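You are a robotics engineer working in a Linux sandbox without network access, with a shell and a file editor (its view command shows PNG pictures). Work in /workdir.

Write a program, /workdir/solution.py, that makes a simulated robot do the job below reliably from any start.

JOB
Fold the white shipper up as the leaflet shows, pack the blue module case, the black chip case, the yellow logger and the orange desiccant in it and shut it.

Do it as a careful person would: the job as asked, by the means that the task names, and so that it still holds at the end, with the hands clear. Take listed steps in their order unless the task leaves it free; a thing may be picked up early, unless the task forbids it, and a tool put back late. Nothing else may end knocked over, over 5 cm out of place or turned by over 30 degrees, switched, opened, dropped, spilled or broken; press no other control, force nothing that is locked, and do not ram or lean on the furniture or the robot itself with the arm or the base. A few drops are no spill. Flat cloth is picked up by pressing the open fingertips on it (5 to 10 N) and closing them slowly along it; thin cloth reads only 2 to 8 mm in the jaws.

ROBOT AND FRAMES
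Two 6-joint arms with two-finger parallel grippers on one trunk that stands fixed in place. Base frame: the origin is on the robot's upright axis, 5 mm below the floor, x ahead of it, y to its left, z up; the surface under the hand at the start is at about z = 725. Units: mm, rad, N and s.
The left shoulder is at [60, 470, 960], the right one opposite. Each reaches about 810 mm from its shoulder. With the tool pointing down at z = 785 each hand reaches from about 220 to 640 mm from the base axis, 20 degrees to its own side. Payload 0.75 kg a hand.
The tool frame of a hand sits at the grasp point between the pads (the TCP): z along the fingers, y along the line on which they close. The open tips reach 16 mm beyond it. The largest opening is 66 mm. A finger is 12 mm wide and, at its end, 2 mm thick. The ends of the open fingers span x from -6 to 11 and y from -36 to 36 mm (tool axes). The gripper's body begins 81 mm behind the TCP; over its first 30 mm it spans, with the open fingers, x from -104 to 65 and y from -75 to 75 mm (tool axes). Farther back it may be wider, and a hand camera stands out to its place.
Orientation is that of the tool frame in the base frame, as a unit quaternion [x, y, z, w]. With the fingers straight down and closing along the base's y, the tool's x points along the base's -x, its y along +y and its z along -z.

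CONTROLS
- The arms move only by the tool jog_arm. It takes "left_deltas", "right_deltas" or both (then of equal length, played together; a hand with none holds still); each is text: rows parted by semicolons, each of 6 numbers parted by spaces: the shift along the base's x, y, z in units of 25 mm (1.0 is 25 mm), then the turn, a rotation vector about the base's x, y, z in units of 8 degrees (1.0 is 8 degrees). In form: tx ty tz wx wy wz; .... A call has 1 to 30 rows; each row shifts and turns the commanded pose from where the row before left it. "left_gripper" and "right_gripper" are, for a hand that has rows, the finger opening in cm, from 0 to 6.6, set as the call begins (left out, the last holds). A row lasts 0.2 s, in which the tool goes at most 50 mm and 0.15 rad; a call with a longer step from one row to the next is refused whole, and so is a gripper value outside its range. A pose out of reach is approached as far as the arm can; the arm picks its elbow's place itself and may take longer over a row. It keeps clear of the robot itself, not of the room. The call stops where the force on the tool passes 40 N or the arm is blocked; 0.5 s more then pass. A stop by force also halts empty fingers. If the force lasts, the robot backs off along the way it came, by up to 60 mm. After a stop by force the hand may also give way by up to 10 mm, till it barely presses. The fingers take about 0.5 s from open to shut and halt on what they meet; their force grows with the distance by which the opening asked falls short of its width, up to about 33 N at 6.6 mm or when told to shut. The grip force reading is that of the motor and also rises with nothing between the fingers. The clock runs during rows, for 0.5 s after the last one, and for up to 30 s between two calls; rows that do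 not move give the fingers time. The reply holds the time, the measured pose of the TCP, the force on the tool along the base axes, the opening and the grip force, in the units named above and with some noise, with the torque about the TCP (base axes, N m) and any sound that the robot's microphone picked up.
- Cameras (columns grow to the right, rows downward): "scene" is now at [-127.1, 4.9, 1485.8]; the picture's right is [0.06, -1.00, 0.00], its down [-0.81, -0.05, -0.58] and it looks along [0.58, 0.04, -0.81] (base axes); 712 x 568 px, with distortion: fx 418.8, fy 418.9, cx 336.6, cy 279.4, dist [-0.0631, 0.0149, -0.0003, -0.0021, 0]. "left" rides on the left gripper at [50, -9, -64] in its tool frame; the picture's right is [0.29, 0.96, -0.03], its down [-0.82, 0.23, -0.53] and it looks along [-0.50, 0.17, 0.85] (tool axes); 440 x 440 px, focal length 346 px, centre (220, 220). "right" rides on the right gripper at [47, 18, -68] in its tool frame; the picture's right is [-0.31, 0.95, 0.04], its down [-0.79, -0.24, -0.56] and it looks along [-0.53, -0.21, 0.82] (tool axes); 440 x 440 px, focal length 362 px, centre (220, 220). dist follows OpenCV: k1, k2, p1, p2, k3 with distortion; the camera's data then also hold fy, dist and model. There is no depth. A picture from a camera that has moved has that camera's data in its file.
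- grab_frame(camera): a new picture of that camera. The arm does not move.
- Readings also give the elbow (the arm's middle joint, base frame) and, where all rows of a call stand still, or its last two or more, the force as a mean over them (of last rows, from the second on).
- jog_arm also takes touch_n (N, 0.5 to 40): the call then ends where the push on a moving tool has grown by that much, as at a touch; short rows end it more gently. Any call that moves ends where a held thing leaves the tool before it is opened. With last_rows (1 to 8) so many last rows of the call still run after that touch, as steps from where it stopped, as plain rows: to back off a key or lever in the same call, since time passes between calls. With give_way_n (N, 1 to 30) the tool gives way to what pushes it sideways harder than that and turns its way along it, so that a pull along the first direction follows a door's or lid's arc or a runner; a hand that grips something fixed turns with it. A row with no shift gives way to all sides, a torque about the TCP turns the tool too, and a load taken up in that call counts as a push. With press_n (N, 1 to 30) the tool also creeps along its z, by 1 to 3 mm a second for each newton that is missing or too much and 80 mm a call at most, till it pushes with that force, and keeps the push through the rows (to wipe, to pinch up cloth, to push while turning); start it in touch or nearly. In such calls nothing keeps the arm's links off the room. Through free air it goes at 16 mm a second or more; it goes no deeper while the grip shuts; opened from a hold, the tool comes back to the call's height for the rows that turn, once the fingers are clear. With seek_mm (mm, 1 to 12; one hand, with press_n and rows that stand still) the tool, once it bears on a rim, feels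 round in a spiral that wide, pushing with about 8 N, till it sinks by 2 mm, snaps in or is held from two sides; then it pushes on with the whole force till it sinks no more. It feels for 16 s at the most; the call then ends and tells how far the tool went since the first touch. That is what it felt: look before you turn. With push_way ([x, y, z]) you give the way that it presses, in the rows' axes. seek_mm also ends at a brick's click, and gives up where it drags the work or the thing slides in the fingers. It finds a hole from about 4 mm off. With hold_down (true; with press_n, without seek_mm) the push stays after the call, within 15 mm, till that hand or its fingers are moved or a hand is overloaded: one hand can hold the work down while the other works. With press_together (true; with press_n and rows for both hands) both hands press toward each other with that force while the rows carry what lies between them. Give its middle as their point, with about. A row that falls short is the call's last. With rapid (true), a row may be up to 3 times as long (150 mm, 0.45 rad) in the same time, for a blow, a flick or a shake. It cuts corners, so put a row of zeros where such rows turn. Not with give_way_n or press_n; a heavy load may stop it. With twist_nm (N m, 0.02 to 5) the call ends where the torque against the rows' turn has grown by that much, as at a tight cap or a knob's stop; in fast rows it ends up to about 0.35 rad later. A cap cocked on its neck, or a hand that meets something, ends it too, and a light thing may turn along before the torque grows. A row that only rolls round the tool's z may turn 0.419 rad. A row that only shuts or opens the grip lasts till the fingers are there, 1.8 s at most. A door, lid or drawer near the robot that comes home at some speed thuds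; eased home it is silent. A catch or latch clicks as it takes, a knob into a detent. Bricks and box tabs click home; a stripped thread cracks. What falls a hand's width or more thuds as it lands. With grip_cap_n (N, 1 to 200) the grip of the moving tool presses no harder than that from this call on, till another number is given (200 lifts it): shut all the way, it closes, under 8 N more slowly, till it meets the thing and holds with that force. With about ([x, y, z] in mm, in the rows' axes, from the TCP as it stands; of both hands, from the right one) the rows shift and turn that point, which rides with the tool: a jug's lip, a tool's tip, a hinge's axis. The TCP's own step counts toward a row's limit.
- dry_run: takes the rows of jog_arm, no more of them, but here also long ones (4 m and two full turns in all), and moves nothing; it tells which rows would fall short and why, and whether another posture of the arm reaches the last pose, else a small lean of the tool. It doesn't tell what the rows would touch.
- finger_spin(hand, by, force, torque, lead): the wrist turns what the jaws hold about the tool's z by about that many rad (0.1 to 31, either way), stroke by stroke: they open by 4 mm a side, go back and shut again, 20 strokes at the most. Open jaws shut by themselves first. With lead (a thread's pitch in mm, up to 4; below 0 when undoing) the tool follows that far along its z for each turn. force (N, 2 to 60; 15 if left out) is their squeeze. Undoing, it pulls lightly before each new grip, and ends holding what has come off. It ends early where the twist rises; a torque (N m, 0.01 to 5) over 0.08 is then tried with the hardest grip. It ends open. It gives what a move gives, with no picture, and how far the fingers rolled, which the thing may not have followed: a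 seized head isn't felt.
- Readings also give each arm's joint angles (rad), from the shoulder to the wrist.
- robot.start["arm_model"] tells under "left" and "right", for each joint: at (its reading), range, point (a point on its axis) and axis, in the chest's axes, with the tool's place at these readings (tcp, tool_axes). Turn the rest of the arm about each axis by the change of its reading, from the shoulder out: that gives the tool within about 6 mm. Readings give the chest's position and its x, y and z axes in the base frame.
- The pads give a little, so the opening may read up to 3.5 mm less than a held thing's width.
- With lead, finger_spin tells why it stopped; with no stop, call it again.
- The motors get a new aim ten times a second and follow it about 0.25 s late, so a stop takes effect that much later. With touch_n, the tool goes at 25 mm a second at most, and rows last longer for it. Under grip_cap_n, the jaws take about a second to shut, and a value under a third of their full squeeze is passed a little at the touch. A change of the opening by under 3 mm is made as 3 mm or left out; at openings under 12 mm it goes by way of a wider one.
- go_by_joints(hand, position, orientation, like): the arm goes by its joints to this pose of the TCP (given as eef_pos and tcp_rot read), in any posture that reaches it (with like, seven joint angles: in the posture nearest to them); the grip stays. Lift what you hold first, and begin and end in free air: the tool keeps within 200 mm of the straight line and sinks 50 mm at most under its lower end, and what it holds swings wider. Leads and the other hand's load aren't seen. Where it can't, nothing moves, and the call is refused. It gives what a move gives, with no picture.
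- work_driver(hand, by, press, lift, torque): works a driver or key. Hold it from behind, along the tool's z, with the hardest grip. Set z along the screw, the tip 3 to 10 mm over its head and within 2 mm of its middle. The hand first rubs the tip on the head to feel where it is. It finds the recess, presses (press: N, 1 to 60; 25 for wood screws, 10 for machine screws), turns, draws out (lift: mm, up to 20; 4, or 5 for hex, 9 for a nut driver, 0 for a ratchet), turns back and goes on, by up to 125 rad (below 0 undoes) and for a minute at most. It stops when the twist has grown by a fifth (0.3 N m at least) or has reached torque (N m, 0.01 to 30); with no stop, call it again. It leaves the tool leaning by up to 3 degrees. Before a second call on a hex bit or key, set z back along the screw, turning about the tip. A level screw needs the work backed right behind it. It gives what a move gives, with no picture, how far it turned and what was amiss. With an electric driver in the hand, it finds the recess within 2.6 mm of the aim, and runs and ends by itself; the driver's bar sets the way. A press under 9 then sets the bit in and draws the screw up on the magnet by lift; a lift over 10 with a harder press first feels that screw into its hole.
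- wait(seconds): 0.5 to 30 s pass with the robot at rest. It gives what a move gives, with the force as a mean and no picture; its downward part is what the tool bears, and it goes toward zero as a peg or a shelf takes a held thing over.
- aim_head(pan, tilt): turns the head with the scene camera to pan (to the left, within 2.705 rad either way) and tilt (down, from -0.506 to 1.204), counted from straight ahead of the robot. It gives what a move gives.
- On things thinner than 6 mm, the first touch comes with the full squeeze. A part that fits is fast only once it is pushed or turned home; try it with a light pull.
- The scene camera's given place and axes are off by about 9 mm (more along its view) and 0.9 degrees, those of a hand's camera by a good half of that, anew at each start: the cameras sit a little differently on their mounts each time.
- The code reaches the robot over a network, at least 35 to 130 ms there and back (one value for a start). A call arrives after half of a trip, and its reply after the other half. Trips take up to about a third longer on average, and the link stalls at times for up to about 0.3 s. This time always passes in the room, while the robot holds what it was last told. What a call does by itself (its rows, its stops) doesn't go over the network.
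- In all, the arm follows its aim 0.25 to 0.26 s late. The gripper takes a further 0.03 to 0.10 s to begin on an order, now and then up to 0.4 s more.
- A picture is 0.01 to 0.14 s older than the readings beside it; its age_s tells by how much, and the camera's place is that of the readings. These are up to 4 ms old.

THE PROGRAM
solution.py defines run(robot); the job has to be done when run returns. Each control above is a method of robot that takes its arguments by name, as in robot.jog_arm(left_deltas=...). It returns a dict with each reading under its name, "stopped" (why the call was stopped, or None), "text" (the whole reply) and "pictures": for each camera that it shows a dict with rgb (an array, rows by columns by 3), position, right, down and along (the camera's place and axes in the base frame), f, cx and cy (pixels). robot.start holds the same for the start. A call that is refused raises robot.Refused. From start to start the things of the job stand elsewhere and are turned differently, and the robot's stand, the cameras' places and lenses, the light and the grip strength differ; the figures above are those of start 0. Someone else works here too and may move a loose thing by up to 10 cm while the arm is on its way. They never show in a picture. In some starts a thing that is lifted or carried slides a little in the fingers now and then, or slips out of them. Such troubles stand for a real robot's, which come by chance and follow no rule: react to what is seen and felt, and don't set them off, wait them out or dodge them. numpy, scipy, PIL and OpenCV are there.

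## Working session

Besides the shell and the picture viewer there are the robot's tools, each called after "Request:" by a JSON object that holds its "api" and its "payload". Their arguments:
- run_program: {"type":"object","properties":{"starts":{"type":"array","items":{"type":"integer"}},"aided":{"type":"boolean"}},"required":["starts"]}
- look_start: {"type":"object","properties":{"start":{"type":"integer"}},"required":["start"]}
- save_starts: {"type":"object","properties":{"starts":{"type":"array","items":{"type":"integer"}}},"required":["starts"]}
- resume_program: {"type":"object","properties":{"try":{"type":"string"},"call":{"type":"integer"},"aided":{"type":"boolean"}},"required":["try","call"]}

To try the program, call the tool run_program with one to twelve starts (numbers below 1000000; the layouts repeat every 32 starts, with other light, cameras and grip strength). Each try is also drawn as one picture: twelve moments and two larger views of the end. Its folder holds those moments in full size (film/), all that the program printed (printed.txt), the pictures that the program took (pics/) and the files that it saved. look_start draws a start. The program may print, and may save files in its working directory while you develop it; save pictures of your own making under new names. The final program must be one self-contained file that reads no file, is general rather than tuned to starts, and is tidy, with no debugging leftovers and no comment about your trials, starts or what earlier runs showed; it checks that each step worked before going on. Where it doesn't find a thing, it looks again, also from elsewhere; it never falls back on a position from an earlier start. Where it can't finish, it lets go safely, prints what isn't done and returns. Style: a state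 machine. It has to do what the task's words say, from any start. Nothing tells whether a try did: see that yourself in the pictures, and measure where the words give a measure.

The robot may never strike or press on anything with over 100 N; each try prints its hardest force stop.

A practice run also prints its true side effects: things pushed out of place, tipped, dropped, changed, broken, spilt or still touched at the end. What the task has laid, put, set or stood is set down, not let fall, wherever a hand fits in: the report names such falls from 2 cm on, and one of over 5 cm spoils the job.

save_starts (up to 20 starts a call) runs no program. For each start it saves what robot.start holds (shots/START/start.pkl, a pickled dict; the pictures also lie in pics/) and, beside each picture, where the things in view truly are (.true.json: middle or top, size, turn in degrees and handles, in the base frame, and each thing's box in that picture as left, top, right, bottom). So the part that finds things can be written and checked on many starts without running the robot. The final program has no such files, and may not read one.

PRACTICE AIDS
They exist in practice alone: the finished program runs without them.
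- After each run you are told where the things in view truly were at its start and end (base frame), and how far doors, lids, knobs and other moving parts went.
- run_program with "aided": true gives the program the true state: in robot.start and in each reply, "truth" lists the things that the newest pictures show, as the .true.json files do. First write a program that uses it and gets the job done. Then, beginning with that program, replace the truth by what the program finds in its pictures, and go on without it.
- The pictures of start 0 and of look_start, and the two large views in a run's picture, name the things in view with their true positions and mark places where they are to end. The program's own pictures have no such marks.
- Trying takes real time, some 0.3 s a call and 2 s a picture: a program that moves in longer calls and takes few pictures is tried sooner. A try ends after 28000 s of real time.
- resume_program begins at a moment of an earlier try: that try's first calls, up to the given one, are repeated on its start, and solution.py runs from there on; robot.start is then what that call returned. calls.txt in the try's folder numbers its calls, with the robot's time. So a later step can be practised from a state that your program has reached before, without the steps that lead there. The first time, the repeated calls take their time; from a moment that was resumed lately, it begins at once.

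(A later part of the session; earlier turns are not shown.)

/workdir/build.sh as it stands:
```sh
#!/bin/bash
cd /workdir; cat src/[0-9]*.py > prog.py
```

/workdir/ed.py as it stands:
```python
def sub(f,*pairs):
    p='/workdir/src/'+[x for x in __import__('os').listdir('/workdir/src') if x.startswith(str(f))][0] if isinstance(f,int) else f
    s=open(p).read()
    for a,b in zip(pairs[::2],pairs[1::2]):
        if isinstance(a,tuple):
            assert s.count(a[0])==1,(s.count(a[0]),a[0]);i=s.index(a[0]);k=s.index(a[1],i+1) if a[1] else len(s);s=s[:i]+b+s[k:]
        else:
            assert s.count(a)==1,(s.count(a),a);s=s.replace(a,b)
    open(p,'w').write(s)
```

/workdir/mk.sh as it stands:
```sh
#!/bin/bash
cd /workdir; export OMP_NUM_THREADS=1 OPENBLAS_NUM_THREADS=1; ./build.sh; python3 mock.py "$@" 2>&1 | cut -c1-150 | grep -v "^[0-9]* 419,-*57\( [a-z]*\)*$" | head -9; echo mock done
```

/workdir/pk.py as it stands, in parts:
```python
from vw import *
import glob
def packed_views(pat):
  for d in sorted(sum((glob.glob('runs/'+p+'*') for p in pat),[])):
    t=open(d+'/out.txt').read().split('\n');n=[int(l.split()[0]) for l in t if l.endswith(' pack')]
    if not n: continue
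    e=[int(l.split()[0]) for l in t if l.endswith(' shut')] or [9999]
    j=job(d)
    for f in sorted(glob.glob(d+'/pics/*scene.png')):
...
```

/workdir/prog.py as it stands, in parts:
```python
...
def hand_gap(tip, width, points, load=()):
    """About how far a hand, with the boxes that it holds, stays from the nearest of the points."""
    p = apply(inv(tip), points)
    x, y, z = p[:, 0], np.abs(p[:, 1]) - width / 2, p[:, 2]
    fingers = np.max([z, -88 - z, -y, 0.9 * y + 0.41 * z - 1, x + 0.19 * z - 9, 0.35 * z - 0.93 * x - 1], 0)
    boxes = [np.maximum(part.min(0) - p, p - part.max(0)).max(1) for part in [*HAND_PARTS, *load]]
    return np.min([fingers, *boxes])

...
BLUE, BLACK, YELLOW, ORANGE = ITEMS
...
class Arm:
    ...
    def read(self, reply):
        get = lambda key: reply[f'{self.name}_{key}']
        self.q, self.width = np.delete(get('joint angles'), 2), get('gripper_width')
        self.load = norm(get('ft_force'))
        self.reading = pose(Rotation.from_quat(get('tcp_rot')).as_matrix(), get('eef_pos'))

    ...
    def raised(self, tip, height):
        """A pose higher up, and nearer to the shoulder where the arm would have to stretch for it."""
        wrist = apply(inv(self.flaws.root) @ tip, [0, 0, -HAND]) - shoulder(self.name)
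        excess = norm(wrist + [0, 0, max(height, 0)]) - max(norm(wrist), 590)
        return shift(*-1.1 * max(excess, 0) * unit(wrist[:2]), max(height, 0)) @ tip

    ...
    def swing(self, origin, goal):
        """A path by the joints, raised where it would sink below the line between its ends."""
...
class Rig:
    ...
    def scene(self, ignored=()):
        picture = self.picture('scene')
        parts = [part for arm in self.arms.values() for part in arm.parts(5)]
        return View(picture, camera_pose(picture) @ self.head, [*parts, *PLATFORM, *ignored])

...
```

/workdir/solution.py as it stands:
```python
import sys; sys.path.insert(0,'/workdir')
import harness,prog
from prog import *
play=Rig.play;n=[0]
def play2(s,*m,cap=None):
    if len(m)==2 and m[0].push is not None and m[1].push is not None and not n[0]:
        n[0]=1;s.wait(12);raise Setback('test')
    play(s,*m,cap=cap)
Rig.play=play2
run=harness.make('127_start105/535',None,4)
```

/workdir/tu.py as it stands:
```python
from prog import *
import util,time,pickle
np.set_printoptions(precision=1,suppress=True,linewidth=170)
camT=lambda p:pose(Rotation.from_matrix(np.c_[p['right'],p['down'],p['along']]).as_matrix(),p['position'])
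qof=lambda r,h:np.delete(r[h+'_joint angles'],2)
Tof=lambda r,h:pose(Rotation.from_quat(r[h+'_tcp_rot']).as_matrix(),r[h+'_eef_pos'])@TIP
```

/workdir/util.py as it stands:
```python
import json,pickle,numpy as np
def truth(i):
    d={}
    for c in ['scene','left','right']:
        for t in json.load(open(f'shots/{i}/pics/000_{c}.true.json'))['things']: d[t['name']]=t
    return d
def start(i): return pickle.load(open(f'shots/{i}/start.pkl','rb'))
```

```bash
cd /workdir && sed -n 45,119p src/2_model.py; sed -n '1,/^def calibrate/p' src/3_vision.py | sed '/^def find_camera/,/^def find_fingers/{/^def find_fingers/!d}'
```

```text
def hanging_on(creases):
    """The panels that move with any of these creases."""
    moving = []
    for name, p in PANELS.items():
        if name in creases or p.parent in moving:
            moving.append(name)
    return moving


def panel_poses(folds):
    """Where each panel is, for the given angles of the creases."""
    poses = {None: np.eye(4)}
    for name, p in PANELS.items():
        poses[name] = poses[p.parent]
        if folds.get(name):
            axes = rz(rad(p.out)) @ ry(-rad(folds[name])) @ rz(-rad(p.out))
            hinge = np.r_[p.hinge, CARD / 2]
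            poses[name] = poses[name] @ pose(axes, hinge - axes @ hinge)
    return poses


def within(outline, points):
    """Which points lie in a convex, anticlockwise outline."""
    along = np.roll(outline, -1, 0) - outline
    outward = np.c_[along[:, 1], -along[:, 0]]
    return (points[..., :2] @ outward.T <= (outline * outward).sum(1)).all(-1)


def make_rim(spacing=5):
    """Points along the panels' borders: panel number, place, outward normal, whether it is a cut."""
    rows = []
    for k, p in enumerate(PANELS.values()):
        for a, b in zip(p.outline, np.roll(p.outline, -1, 0)):
            n, t = int(norm(b - a) / spacing), unit(b - a)
            rows += [(k, np.r_[a + (b - a) * i / n, CARD / 2], (t[1], -t[0], 0)) for i in range(1, n)]
    panel, place, normal = map(np.array, zip(*rows))
    cut = ~np.any([within(p.outline, place + normal) for p in PANELS.values()], 0)
    return panel, place, normal, cut


RIM = make_rim()


def folded(folds, panel, points, weight=1):
    """Points (or, with weight 0, directions) of the flat blank as they lie in the folded one."""
    poses = panel_poses(folds)
    stack = np.array([poses[name] for name in NAMES])[panel]
    return np.einsum('nij,nj->ni', stack[:, :3, :3], points) + weight * stack[:, :3, 3]


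def first_card(folds, eye, points):
    """How far beyond each point a ray from the eye first meets card."""
    poses, nearest = panel_poses(folds), np.full(points.shape[:-1], np.inf)
    for name, p in PANELS.items():
        start = apply(inv(poses[name]), eye)
        rays = (points - eye) @ poses[name][:3, :3]
        t = (CARD / 2 - start[2]) / (rays[..., 2] + 1e-9)
        hit = (t > 0) & within(p.outline, start + t[..., None] * rays)
        nearest = np.where(hit, np.minimum(nearest, t), nearest)
    return (nearest - 1) * norm(points - eye, axis=-1)


Edges = namedtuple('Edges', 'place across step breadth panel flat', defaults=(None, None))


def shipper_edges(folds, eye, focal, only):
    """The borders that show from an eye: steps from card to table, or dark cuts before card."""
    chosen = np.isin(RIM[0], [NAMES.index(name) for name in only])
    panel, flat, normal, cut = (column[chosen] for column in RIM)
    place, normal = folded(folds, panel, flat), folded(folds, panel, normal, 0)
    up = folded(folds, panel, flat * 0 + [0, 0, 1], 0)
    sight = unit(eye - place)
    pixel = norm(eye - place, axis=1) / focal
    facing, tilt = (normal * sight).sum(1), (up * sight).sum(1)
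    across = unit(normal * np.abs(tilt)[:, None] - up * (facing * np.sign(tilt))[:, None])
# ---------------------------------------------------------------- seeing

HEAD_SPREAD = np.array([6, 6, 9, 0.016, 0.016, 0.016])
MOUNT_SPREAD = 0.55 * HEAD_SPREAD


class View:
    """A picture, the pose of its camera and the part of it that the robot does not cover."""

    def __init__(self, picture, camera, parts=()):
        self.rgb, self.camera = np.asarray(picture['rgb']), camera
        self.focal = np.array([picture['f'], picture.get('fy') or picture['f']])
        self.centre = np.array([picture['cx'], picture['cy']]) - 0.5
        self.lens = np.array(picture.get('dist', np.zeros(5)), float)
        self.gray = cv2.GaussianBlur(self.rgb.min(2).astype(np.float32), (0, 0), 0.6) + 5
        free = np.zeros(self.gray.shape, np.uint8)
        free[4:-4, 4:-4] = 1
        for part in parts:
            points = apply(inv(camera), part)
            ahead = points[points[:, 2] > 10]
            if len(ahead) > 2:
                cv2.fillConvexPoly(free, cv2.convexHull(self.pixels(ahead).astype(np.int32)), 0)
        self.free = free > 0

    def pixels(self, points):
        """Where points of the camera's frame show."""
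        x, y = np.moveaxis(points[..., :2] / np.maximum(points[..., 2:], 1), -1, 0)
        if self.lens.any():
            k1, k2, p1, p2, k3 = self.lens
            x, y = x.clip(-2, 2), y.clip(-2, 2)
            r = np.minimum(x * x + y * y, 3)
            x, y = x * k + 2 * p1 * x * y + p2 * (r + 2 * x * x), y * k + 2 * p2 * x * y + p1 * (r + 2 * y * y)
        return np.stack([x, y], -1) * self.focal + self.centre

    def cells(self, pixels):
        rows, columns = self.gray.shape
        whole = np.rint(pixels).astype(int)
        return whole[..., 1].clip(0, rows - 1), whole[..., 0].clip(0, columns - 1)

    def edges(self, seen, folds, only=NAMES):
        """The shipper's borders, where `seen` is its pose in the camera's frame."""
        return shipper_edges(folds, inv(seen)[:3, 3], self.focal[0], only)

    def best(self, candidates, edges, play):
        """The candidate for `seen` that has most card inside the outline and table outside it."""
        some = np.flatnonzero(edges.step)[::3]
        band = np.array([edges.place[some] + s * play * edges.across[some] for s in (-1, 1)]).reshape(-1, 3)
        level, scores = np.log(cv2.GaussianBlur(self.gray, (0, 0), 1.5)), []
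        for batch in np.array_split(candidates, len(candidates) // 1000 + 1):
            cells = self.cells(self.pixels(band @ batch[:, :3, :3].transpose(0, 2, 1) + batch[:, None, :3, 3]))
            inside, outside = np.split(level[cells], 2, 1)
            free = np.logical_and(*np.split(self.free[cells], 2, 1))
            scores.append(((inside - outside).clip(-0.2, 0.35) * free).sum(1))
        return candidates[np.concatenate(scores).argmax()]

    def match(self, seen, edges, reach):
        """For each border point: the edge's pixel, its normal, how clear it is, whether it is in view."""
        at = self.pixels(apply(seen, edges.place))
        normal = unit(self.pixels(apply(seen, edges.place + edges.across)) - at)
        offsets = np.arange(-reach, reach + 0.01, 0.2)
        gray = []
        for side in (-1, 0, 1):
            p = at[:, None] + (offsets + side * edges.breadth[:, None])[..., None] * normal[:, None]
            gray.append(map_coordinates(self.gray, [p[..., 1], p[..., 0]], order=3, prefilter=False))
        inner, middle, outer = gray
        groove = (inner + outer) / 2 - middle - 0.3 * np.abs(inner - outer)
        strength = np.where(edges.step[:, None], inner - outer, np.maximum(groove, 0.4 * (outer - inner)))
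        peak = (strength * (1 - 0.3 * (offsets / max(reach, 5)) ** 2)).argmax(1)
        found = at + offsets[peak][:, None] * normal
        shown = self.free[self.cells(at)] & self.free[self.cells(found)]
        clear = strength.max(1) / (middle.max(1) + 1) / np.where(edges.step, 0.07, 0.035)
        return found, normal, clear * (shown & (peak > 0) & (peak < len(offsets) - 1)), shown

    def misfit(self, seen, edges, reach):
        """A function of `seen` and the folds: the borders' distances from the edges found near them."""
        found, normal, clear, _ = self.match(seen, edges, reach)
        good = clear > 1

        def distances(other, folds=None):
            place = edges.place if folds is None else folded(folds, edges.panel, edges.flat)
            return ((self.pixels(apply(other, place[good])) - found[good]) * normal[good]).sum(1)
        return distances

    def support(self, seen, folds, only=NAMES, reach=1.4, full=1):
        """How many border points lie on an edge, faint ones counting less, and how many are in view."""
        clear, shown = self.match(seen, self.edges(seen, folds, only), reach)[2:]
        return np.minimum(clear[clear > 1] / full, 1).sum(), shown.sum()

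    def hides(self, frame, folds, name):
        """Whether the robot covers most of a panel."""
        border = folded(folds, *(column[RIM[0] == NAMES.index(name)] for column in RIM[:2]))
        return self.free[self.cells(self.pixels(apply(inv(self.camera) @ frame, border)))].mean() < 0.5

    def from_above(self, image, middle, span, height, scale):
        """An image of this view, laid out on a level plane: rows along x, columns along y."""
        x, y = np.meshgrid(*[np.arange(m - s, m + s, scale) for m, s in zip(middle, span)], indexing='ij')
        at = self.pixels(apply(inv(self.camera), np.stack([x, y, x * 0 + height], -1))).astype(np.float32)
        return cv2.remap(image, at[..., 0], at[..., 1], cv2.INTER_LINEAR)


def solve(residuals, start, noise):
    """A robust fit of unknowns that are each expected within 1 of zero."""
    def cost(x):
        r = residuals(x) / noise
        return np.r_[np.sign(r) * np.sqrt(np.log1p(r * r)), x]
    return least_squares(cost, start, method='lm', xtol=1e-4, ftol=1e-5).x


def slides(xs, ys, yaws):
    """Every combination of shifts and turns in the table's plane."""
    grid = corners(xs, ys, rad(yaws))
    out = np.tile(np.eye(4), (len(grid), 1, 1))
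    out[:, :3, :3], out[:, :2, 3] = turn(grid * [0, 0, 1]), grid[:, :2]
    return out


def around(half, step):
    return np.arange(-half, half + step / 2, step)


def fit_shipper(view, frame, folds, loose=(), only=NAMES):
    """Refines the shipper's place on the table and the angles of the loose creases."""
    def state(x):
        angles = {name: folds[name] + 5 * d for name, d in zip(loose, x[3:])}
        return frame @ pose(rz(0.04 * x[2]), [8 * x[0], 8 * x[1], 0]), {**folds, **angles}

    def seen(x):
        placed, angles = state(x)
        return inv(view.camera) @ placed, angles

    x = np.zeros(3 + len(loose))
    for reach in (2, 1.4) if loose else (4, 2, 1.4):
        distances = view.misfit(seen(x)[0], view.edges(*seen(x), only), reach)
        x = solve(lambda x: distances(*seen(x)), x, reach / 3)
    return state(x)


def search_shipper(view, frame, folds, span=None, yaws=around(42, 6), only=NAMES):
    """Looks for the shipper round a place: roughly over a span, if one is given, and then finely."""
    seen = inv(view.camera) @ frame
    if span:
        seen = view.best(seen @ slides(around(span[0], 14), around(span[1], 14), yaws),
                         view.edges(seen, folds, only), 14)
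    seen = view.best(seen @ slides(around(16, 4), around(16, 4), around(6, 1)), view.edges(seen, folds, only), 5)
    return fit_shipper(view, view.camera @ seen, folds, only=only)[0]


def find_fold(view, frame, folds, name, limits, only):
    """The angle of one crease at which the borders of the panels given lie best on edges."""
    angles = np.arange(*limits, 2.0)
    found, shown = np.transpose([view.support(inv(view.camera) @ frame, {**folds, name: angle}, only, 1.2, 4)
                                 for angle in angles])
    return angles[np.argmax((found - 0.3 * shown) / (shown.max() + 12) - np.abs(angles - folds[name]) / 600)]


def measure_shipper(view, frame, folds, limits):
    """The share of its borders that lie on edges, the shipper's place and its folds, each within its limits."""
    loose, folds = [name for name in NAMES if name in limits], dict(folds)
    for k, name in enumerate(loose):
        known = [panel for panel in hanging_on([name]) if panel not in hanging_on(loose[k + 1:])]
        folds[name] = find_fold(view, frame, folds, name, limits[name], known + [PANELS[name].parent])
    frame, folds = fit_shipper(view, frame, folds, loose)
    found, shown = view.support(inv(view.camera) @ frame, folds)
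    return found / max(shown, 50), frame, folds


def lid_is_down(view, frame):
    """Whether only the table shows just above the far rim."""
    band = apply(inv(view.camera) @ frame, corners([97], range(-200, 261, 5), [68]))
    gray = view.gray[view.cells(view.pixels(band))]
    return np.sum(gray > 1.17 * np.percentile(gray, 35)) < 3


def settle(view, seen, edges, spread, reaches):
    """Refines the pose of an outline in a camera's frame in all six directions."""
    x = np.zeros(6)
    for reach in reaches:
        distances = view.misfit(nudge(x * spread) @ seen, edges, reach)
        x = solve(lambda x: distances(nudge(x * spread) @ seen), x, reach / 4)
    return nudge(x * spread) @ seen


def settle_scene(view, frame):
    seen = inv(view.camera) @ frame
    return settle(view, seen, view.edges(seen, {}), HEAD_SPREAD, (5, 3, 2))


def find_blank(view):
    """The flat blank's frame, from a picture of the whole table, or None."""
    first = search_shipper(view, shift(410, 0, TABLE), {}, (170, 280), np.arange(0, 360, 6))
    second = search_shipper(view, first @ pose(rz(np.pi), [0, 146, 0]), {}, (28, 56), around(6, 6))
    found, shown = np.transpose([view.support(settle_scene(view, frame), {}) for frame in (first, second)])
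    best = found.argmax()
    if found[best] < max(100, 0.6 * shown[best]):
        return None
    frame = (first, second)[best]
    return frame @ np.diag([np.sign(frame[0, 0]), 1, 1, 1])


def find_fingers(views, mount):
    """A function of the hand's pose in its camera's frame: how far the fingers are from where they show."""
    view, edges = copy(views[0]), finger_edges(mount[:3, 3])
    view.gray, view.free = np.mean([v.gray for v in views], 0), np.ones_like(view.free)
    seen = view.best(slides(around(15, 1), around(15, 1), [0]) @ inv(mount), edges, 1.5)
    return view.misfit(settle(view, seen, edges, MOUNT_SPREAD, (12, 6, 3)), edges, 2)


Sight = namedtuple('Sight', 'name q view camera')


def calibrate(scene, sights, mounts, fingers, frame):
```

```bash
cd /workdir && export OMP_NUM_THREADS=1 OPENBLAS_NUM_THREADS=1; python3 - <<'E'
from ed import sub
sub(1,"from functools import partial\nfrom copy import copy\n","from copy import copy\nfrom functools import partial\n",
'''Lengths are in mm.''','''The state machine is the class Job, at the end. It first learns from the flat blank where the hands and the
cameras truly are, then takes the leaflet's steps in order and checks each one in a picture or by its click.

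Lengths are in mm.''')
sub(2,("            ends = [self.folds[name] - 15","\n    def doubt"),
'''            before, least = self.folds[name], -60 if 'ear' in name else -2 - self.folds['back wall'] / 2
            ends = [before - 15, before + 15, angle - margin, angle + margin, *self.loose.get(name, ())]
            self.folds[name], self.loose[name] = angle, (max(min(ends), least), max(ends))
''')
sub(4,('''        path = [self.aim] + self.swing(self.aim, goal)''',"        heights = np.minimum"),
'''        def clears(tip, height):
            return hand_gap(self.raised(tip, height), self.width, self.rig.obstacles, load) > 16

        path = [self.aim] + self.swing(self.aim, goal)
        needs = maximum_filter1d([next((z for z in range(12, 260, 5) if clears(tip, z)), 260) for tip in path], 3)
''')
sub(7,"        return {BLUE: (30, 33 * row), ORANGE: (-58, 29 * row), BLACK","        return {BLUE: (30, 33 * row), ORANGE: (-58, 29 * row),\n                BLACK","'near side': 90}\n\n\nSTEPS","'near side': 90}\nSTEPS")
E
./mk.sh 1 10 21; awk 'length>120' prog.py | wc -l; python3 - <<'E'
import ast,re
s=open('/workdir/prog.py').read();t=ast.parse(s);names=set()
for n in ast.walk(t):
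    if isinstance(n,(ast.FunctionDef,ast.ClassDef)): names.add(n.name)
    if isinstance(n,ast.alias): names.add(n.asname or n.name)
    if isinstance(n,ast.Name) and isinstance(n.ctx,ast.Store): names.add(n.id)
    if isinstance(n,ast.Attribute) and isinstance(n.ctx,ast.Store): names.add(n.attr)
print([n for n in names if len(re.findall(r'\b'+n+r'\b',s))<2])
for f in ast.walk(t):
    if isinstance(f,ast.FunctionDef):
        st={n.id for n in ast.walk(f) if isinstance(n,ast.Name) and isinstance(n.ctx,ast.Store)}|{a.arg for a in f.args.args};ld={n.id for n in ast.walk(f) if isinstance(n,ast.Name) and isinstance(n.ctx,ast.Load)}
        if st-ld-{'_','self'}: print(f.name,st-ld-{'_','self'})
E
head -20 lf.py
```

```text
mock done
0
['run']
#!/usr/bin/env python3
"""lf.py run a b hand name: force applied by the finger (in, along, up), from the joints' deflection"""
import sys,glob;sys.path.insert(0,'/workdir')
from harness import *
d=glob.glob(f'/workdir/runs/{sys.argv[1]}*')[0];L=pickle.load(open(d+'/log.pkl','rb'))
for e in L:
    if int(sys.argv[2])<=e['n']<=int(sys.argv[3]) and e['h']==sys.argv[4]:
        b=Shipper(e['B']);c=Crease(b,sys.argv[5],0,0,0);f=e['flaws'];q=e['q'];R=np.array([-b.way(*c.out),b.way(*np.abs(c.axis)),[0,0,1]])
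        p,a,tip=chain(e['h'],q+f.joints);load=weight_torques(*chain(e['h'],q));T=f.root@tip
        s=max((1,-1),key=lambda s:c.place(T@shift(9,s*e['w']/2,0)));x=apply(tip,[9,s*e['w']/2,0])
        J=np.cross(a,x-p)/1000;dq=e['asked']-q+SAG*load;sg=PLAY+PLAY_PER_LOAD*np.abs(load)
        A=J/(STIFFNESS*sg)[:,None]@R.T;F=np.linalg.lstsq(A,dq/sg-e['drift']*.7,rcond=None)[0];u,z=c.place(T@shift(9,s*e['w']/2,0));th=deg(np.arctan2(z,u))
        print(e['n'],'th%.0f'%th,'plan',R@e['push'],'F',F,'N%.1f T%.1f'%(F[0]*cos(th)-F[2]*sin(th),F[0]*sin(th)+F[2]*cos(th)),*(['sd',np.sqrt(np.diag(inv(A.T@A)))] if e['n']==int(sys.argv[3]) else []))
```

```bash
cd /workdir; cat > t1.py <<'E'
from tu import *
import cv2
C=[]
for i in range(32):
    s=util.start(i);a=np.asarray(s['pictures']['scene']['rgb']);g=a.min(2).astype(np.float32)
    if not C: t=util.truth(i);print([k for k in t if 'shipper' not in k])
    C.append(g)
ref=cv2.imread('runs/127_start108/pics/102_scene.png').min(2).astype(np.float32)[105:230,275:447];out=[];cc=[]
for g in C:
    best=max(((cv2.minMaxLoc(cv2.matchTemplate(g,cv2.resize(ref,None,fx=k,fy=k),cv2.TM_CCOEFF_NORMED)),k) for k in (.85,.92,1,1.08,1.16)),key=lambda x:x[0][1])
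    (_,_,_,(x,y)),k=best;H=np.array([[k,0,x],[0,k,y],[0,0,1]],np.float32)
    try:
        for b in (15,5,1): c,H=cv2.findTransformECC(ref,g,H,cv2.MOTION_HOMOGRAPHY,(3,100,1e-5),None,b)
    except cv2.error: c=0
    cc.append(round(c,2));out.append(cv2.warpPerspective(g,H,ref.shape[::-1],flags=cv2.INTER_CUBIC|cv2.WARP_INVERSE_MAP)[14:84])
print(cc);cv2.imwrite('v/a.png',cv2.resize(np.vstack([np.hstack(out[k:k+4]) for k in range(0,32,4)]),None,fx=1.5,fy=1.5,interpolation=cv2.INTER_CUBIC))
E
python3 t1.py
```

```text
['blue module case', 'black chip case', 'yellow logger', 'orange desiccant']
[0.49, 0.38, 0.52, 0.58, 0.56, 0.51, 0.5, 0.62, 0.45, 0.5, 0.49, 0.47, 0.53, 0.12, 0.52, 0.49, 0.47, 0.47, 0.45, 0.51, 0.45, 0, 0.44, 0, 0.53, 0.49, 0.49, 0.44, 0.49, 0.44, 0.49, 0.48][ WARN:0@5.813] global loadsave.cpp:1063 imwrite_ Unsupported depth image for selected encoder is fallbacked to CV_8U.
```

View /workdir/v/a.png

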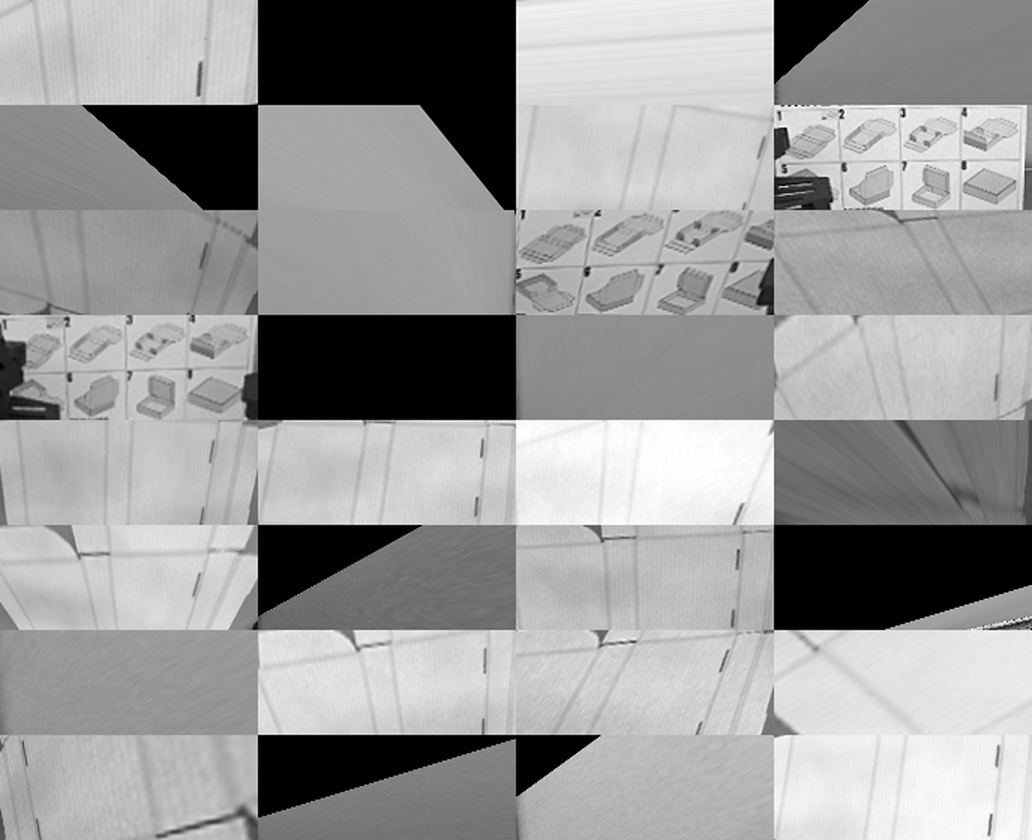

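```bash
cd /workdir && python3 - <<'E' 2>/dev/null
s=open('t1.py').read()
a=s.index('for i in range(32)');b=s.index('ref=')
s=s[:a]+'''import glob
D={}
for d in sorted(glob.glob('runs/*/0.pkl'))+sorted(glob.glob('runs/118*/calls.txt')):
    d=d.rsplit('/',1)[0];F=[f for f in sorted(glob.glob(d+'/pics/*scene.png')) if '/000_' not in f]
    if F: D[int(d.split('start')[1])%32]=F[0]
print(len(D));C=[cv2.imread(f).min(2).astype(np.float32)[:290] for _,f in sorted(D.items())];C+=C[:32-len(C)]
'''+s[b:]
s=s.replace('cv2.matchTemplate(g,cv2.resize(ref,','cv2.matchTemplate(g-cv2.GaussianBlur(g,(0,0),9),cv2.resize(cv2.GaussianBlur(ref,(0,0),2)-cv2.GaussianBlur(ref,(0,0),9),')
exec(s)
E
```

```text
26
[0, 0.34, 0, 0.23, 0.97, 0.95, 0.95, 0.96, 0.29, 0.43, 0.97, 0.97, 1.0, 0.49, 0.41, 0.95, 0.34, 0, 0.96, 0.97, 0.96, 0.97, 0.97, 0, 0, 0.97, 0, 0.34, 0, 0.23, 0.97, 0.95]
```

View /workdir/v/a.png

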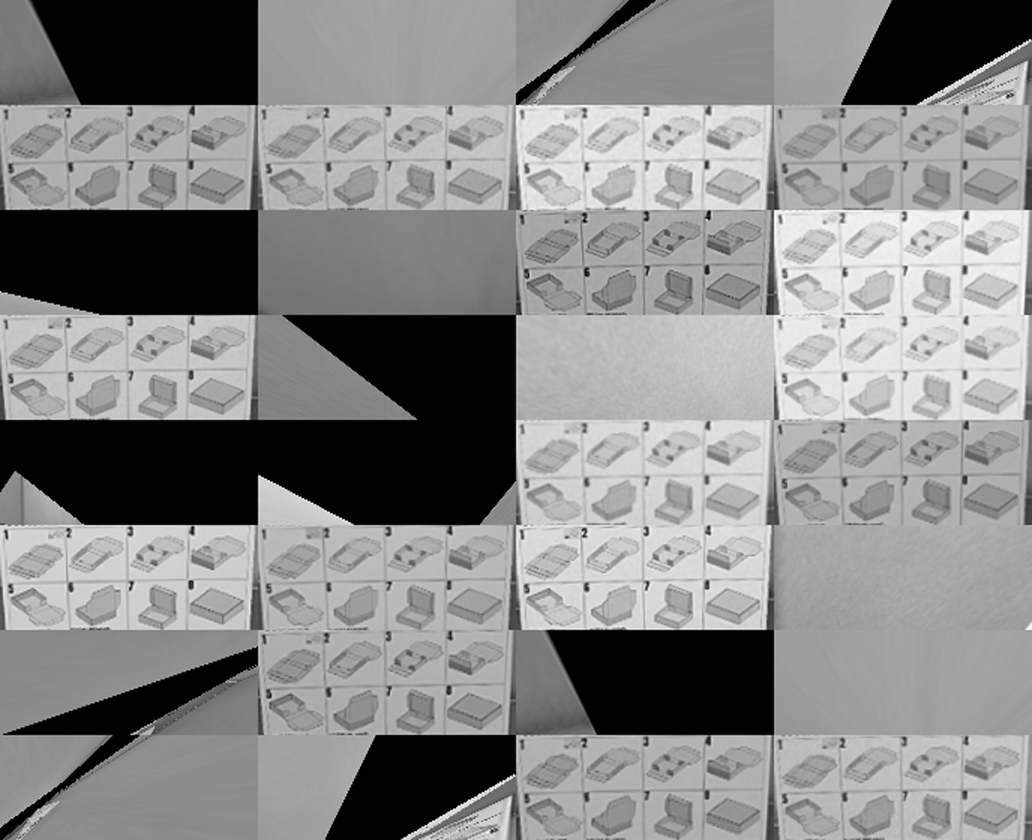

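```bash
cd /workdir && python3 - <<'E'
import glob,cv2,numpy as np
D={}
for d in sorted(glob.glob('runs/*/0.pkl'))+sorted(glob.glob('runs/118*/calls.txt')):
    d=d.rsplit('/',1)[0];F=[f for f in sorted(glob.glob(d+'/pics/*scene.png')) if '/000_' not in f]
    if F: D[int(d.split('start')[1])%32]=F[0]
F=[f for _,f in sorted(D.items())];out=[]
for k in (0,1,2,3,8,9,13,14,16,17,23,24):
    g=cv2.imread(F[k],0).astype(np.float32);e=np.abs(g-cv2.GaussianBlur(g,(0,0),2))*(g>np.median(g[:290]));e[250:]=0;e[:,:130]=0;e[:,-130:]=0
    x,y=cv2.minMaxLoc(cv2.blur(e,(160,100)))[3];out.append(cv2.getRectSubPix(g,(190,112),(x,y)))
cv2.imwrite('v/a.png',cv2.resize(np.vstack([np.hstack(out[k:k+4]) for k in range(0,12,4)]),None,fx=1.5,fy=1.5,interpolation=cv2.INTER_CUBIC).clip(0,255).astype(np.uint8))
E
./build.sh; cp prog.py solution.py; rm -rf src_129; cp -r src src_129; python3 -c "import solution"; wc -l solution.py
```

```text
1947 solution.py
```

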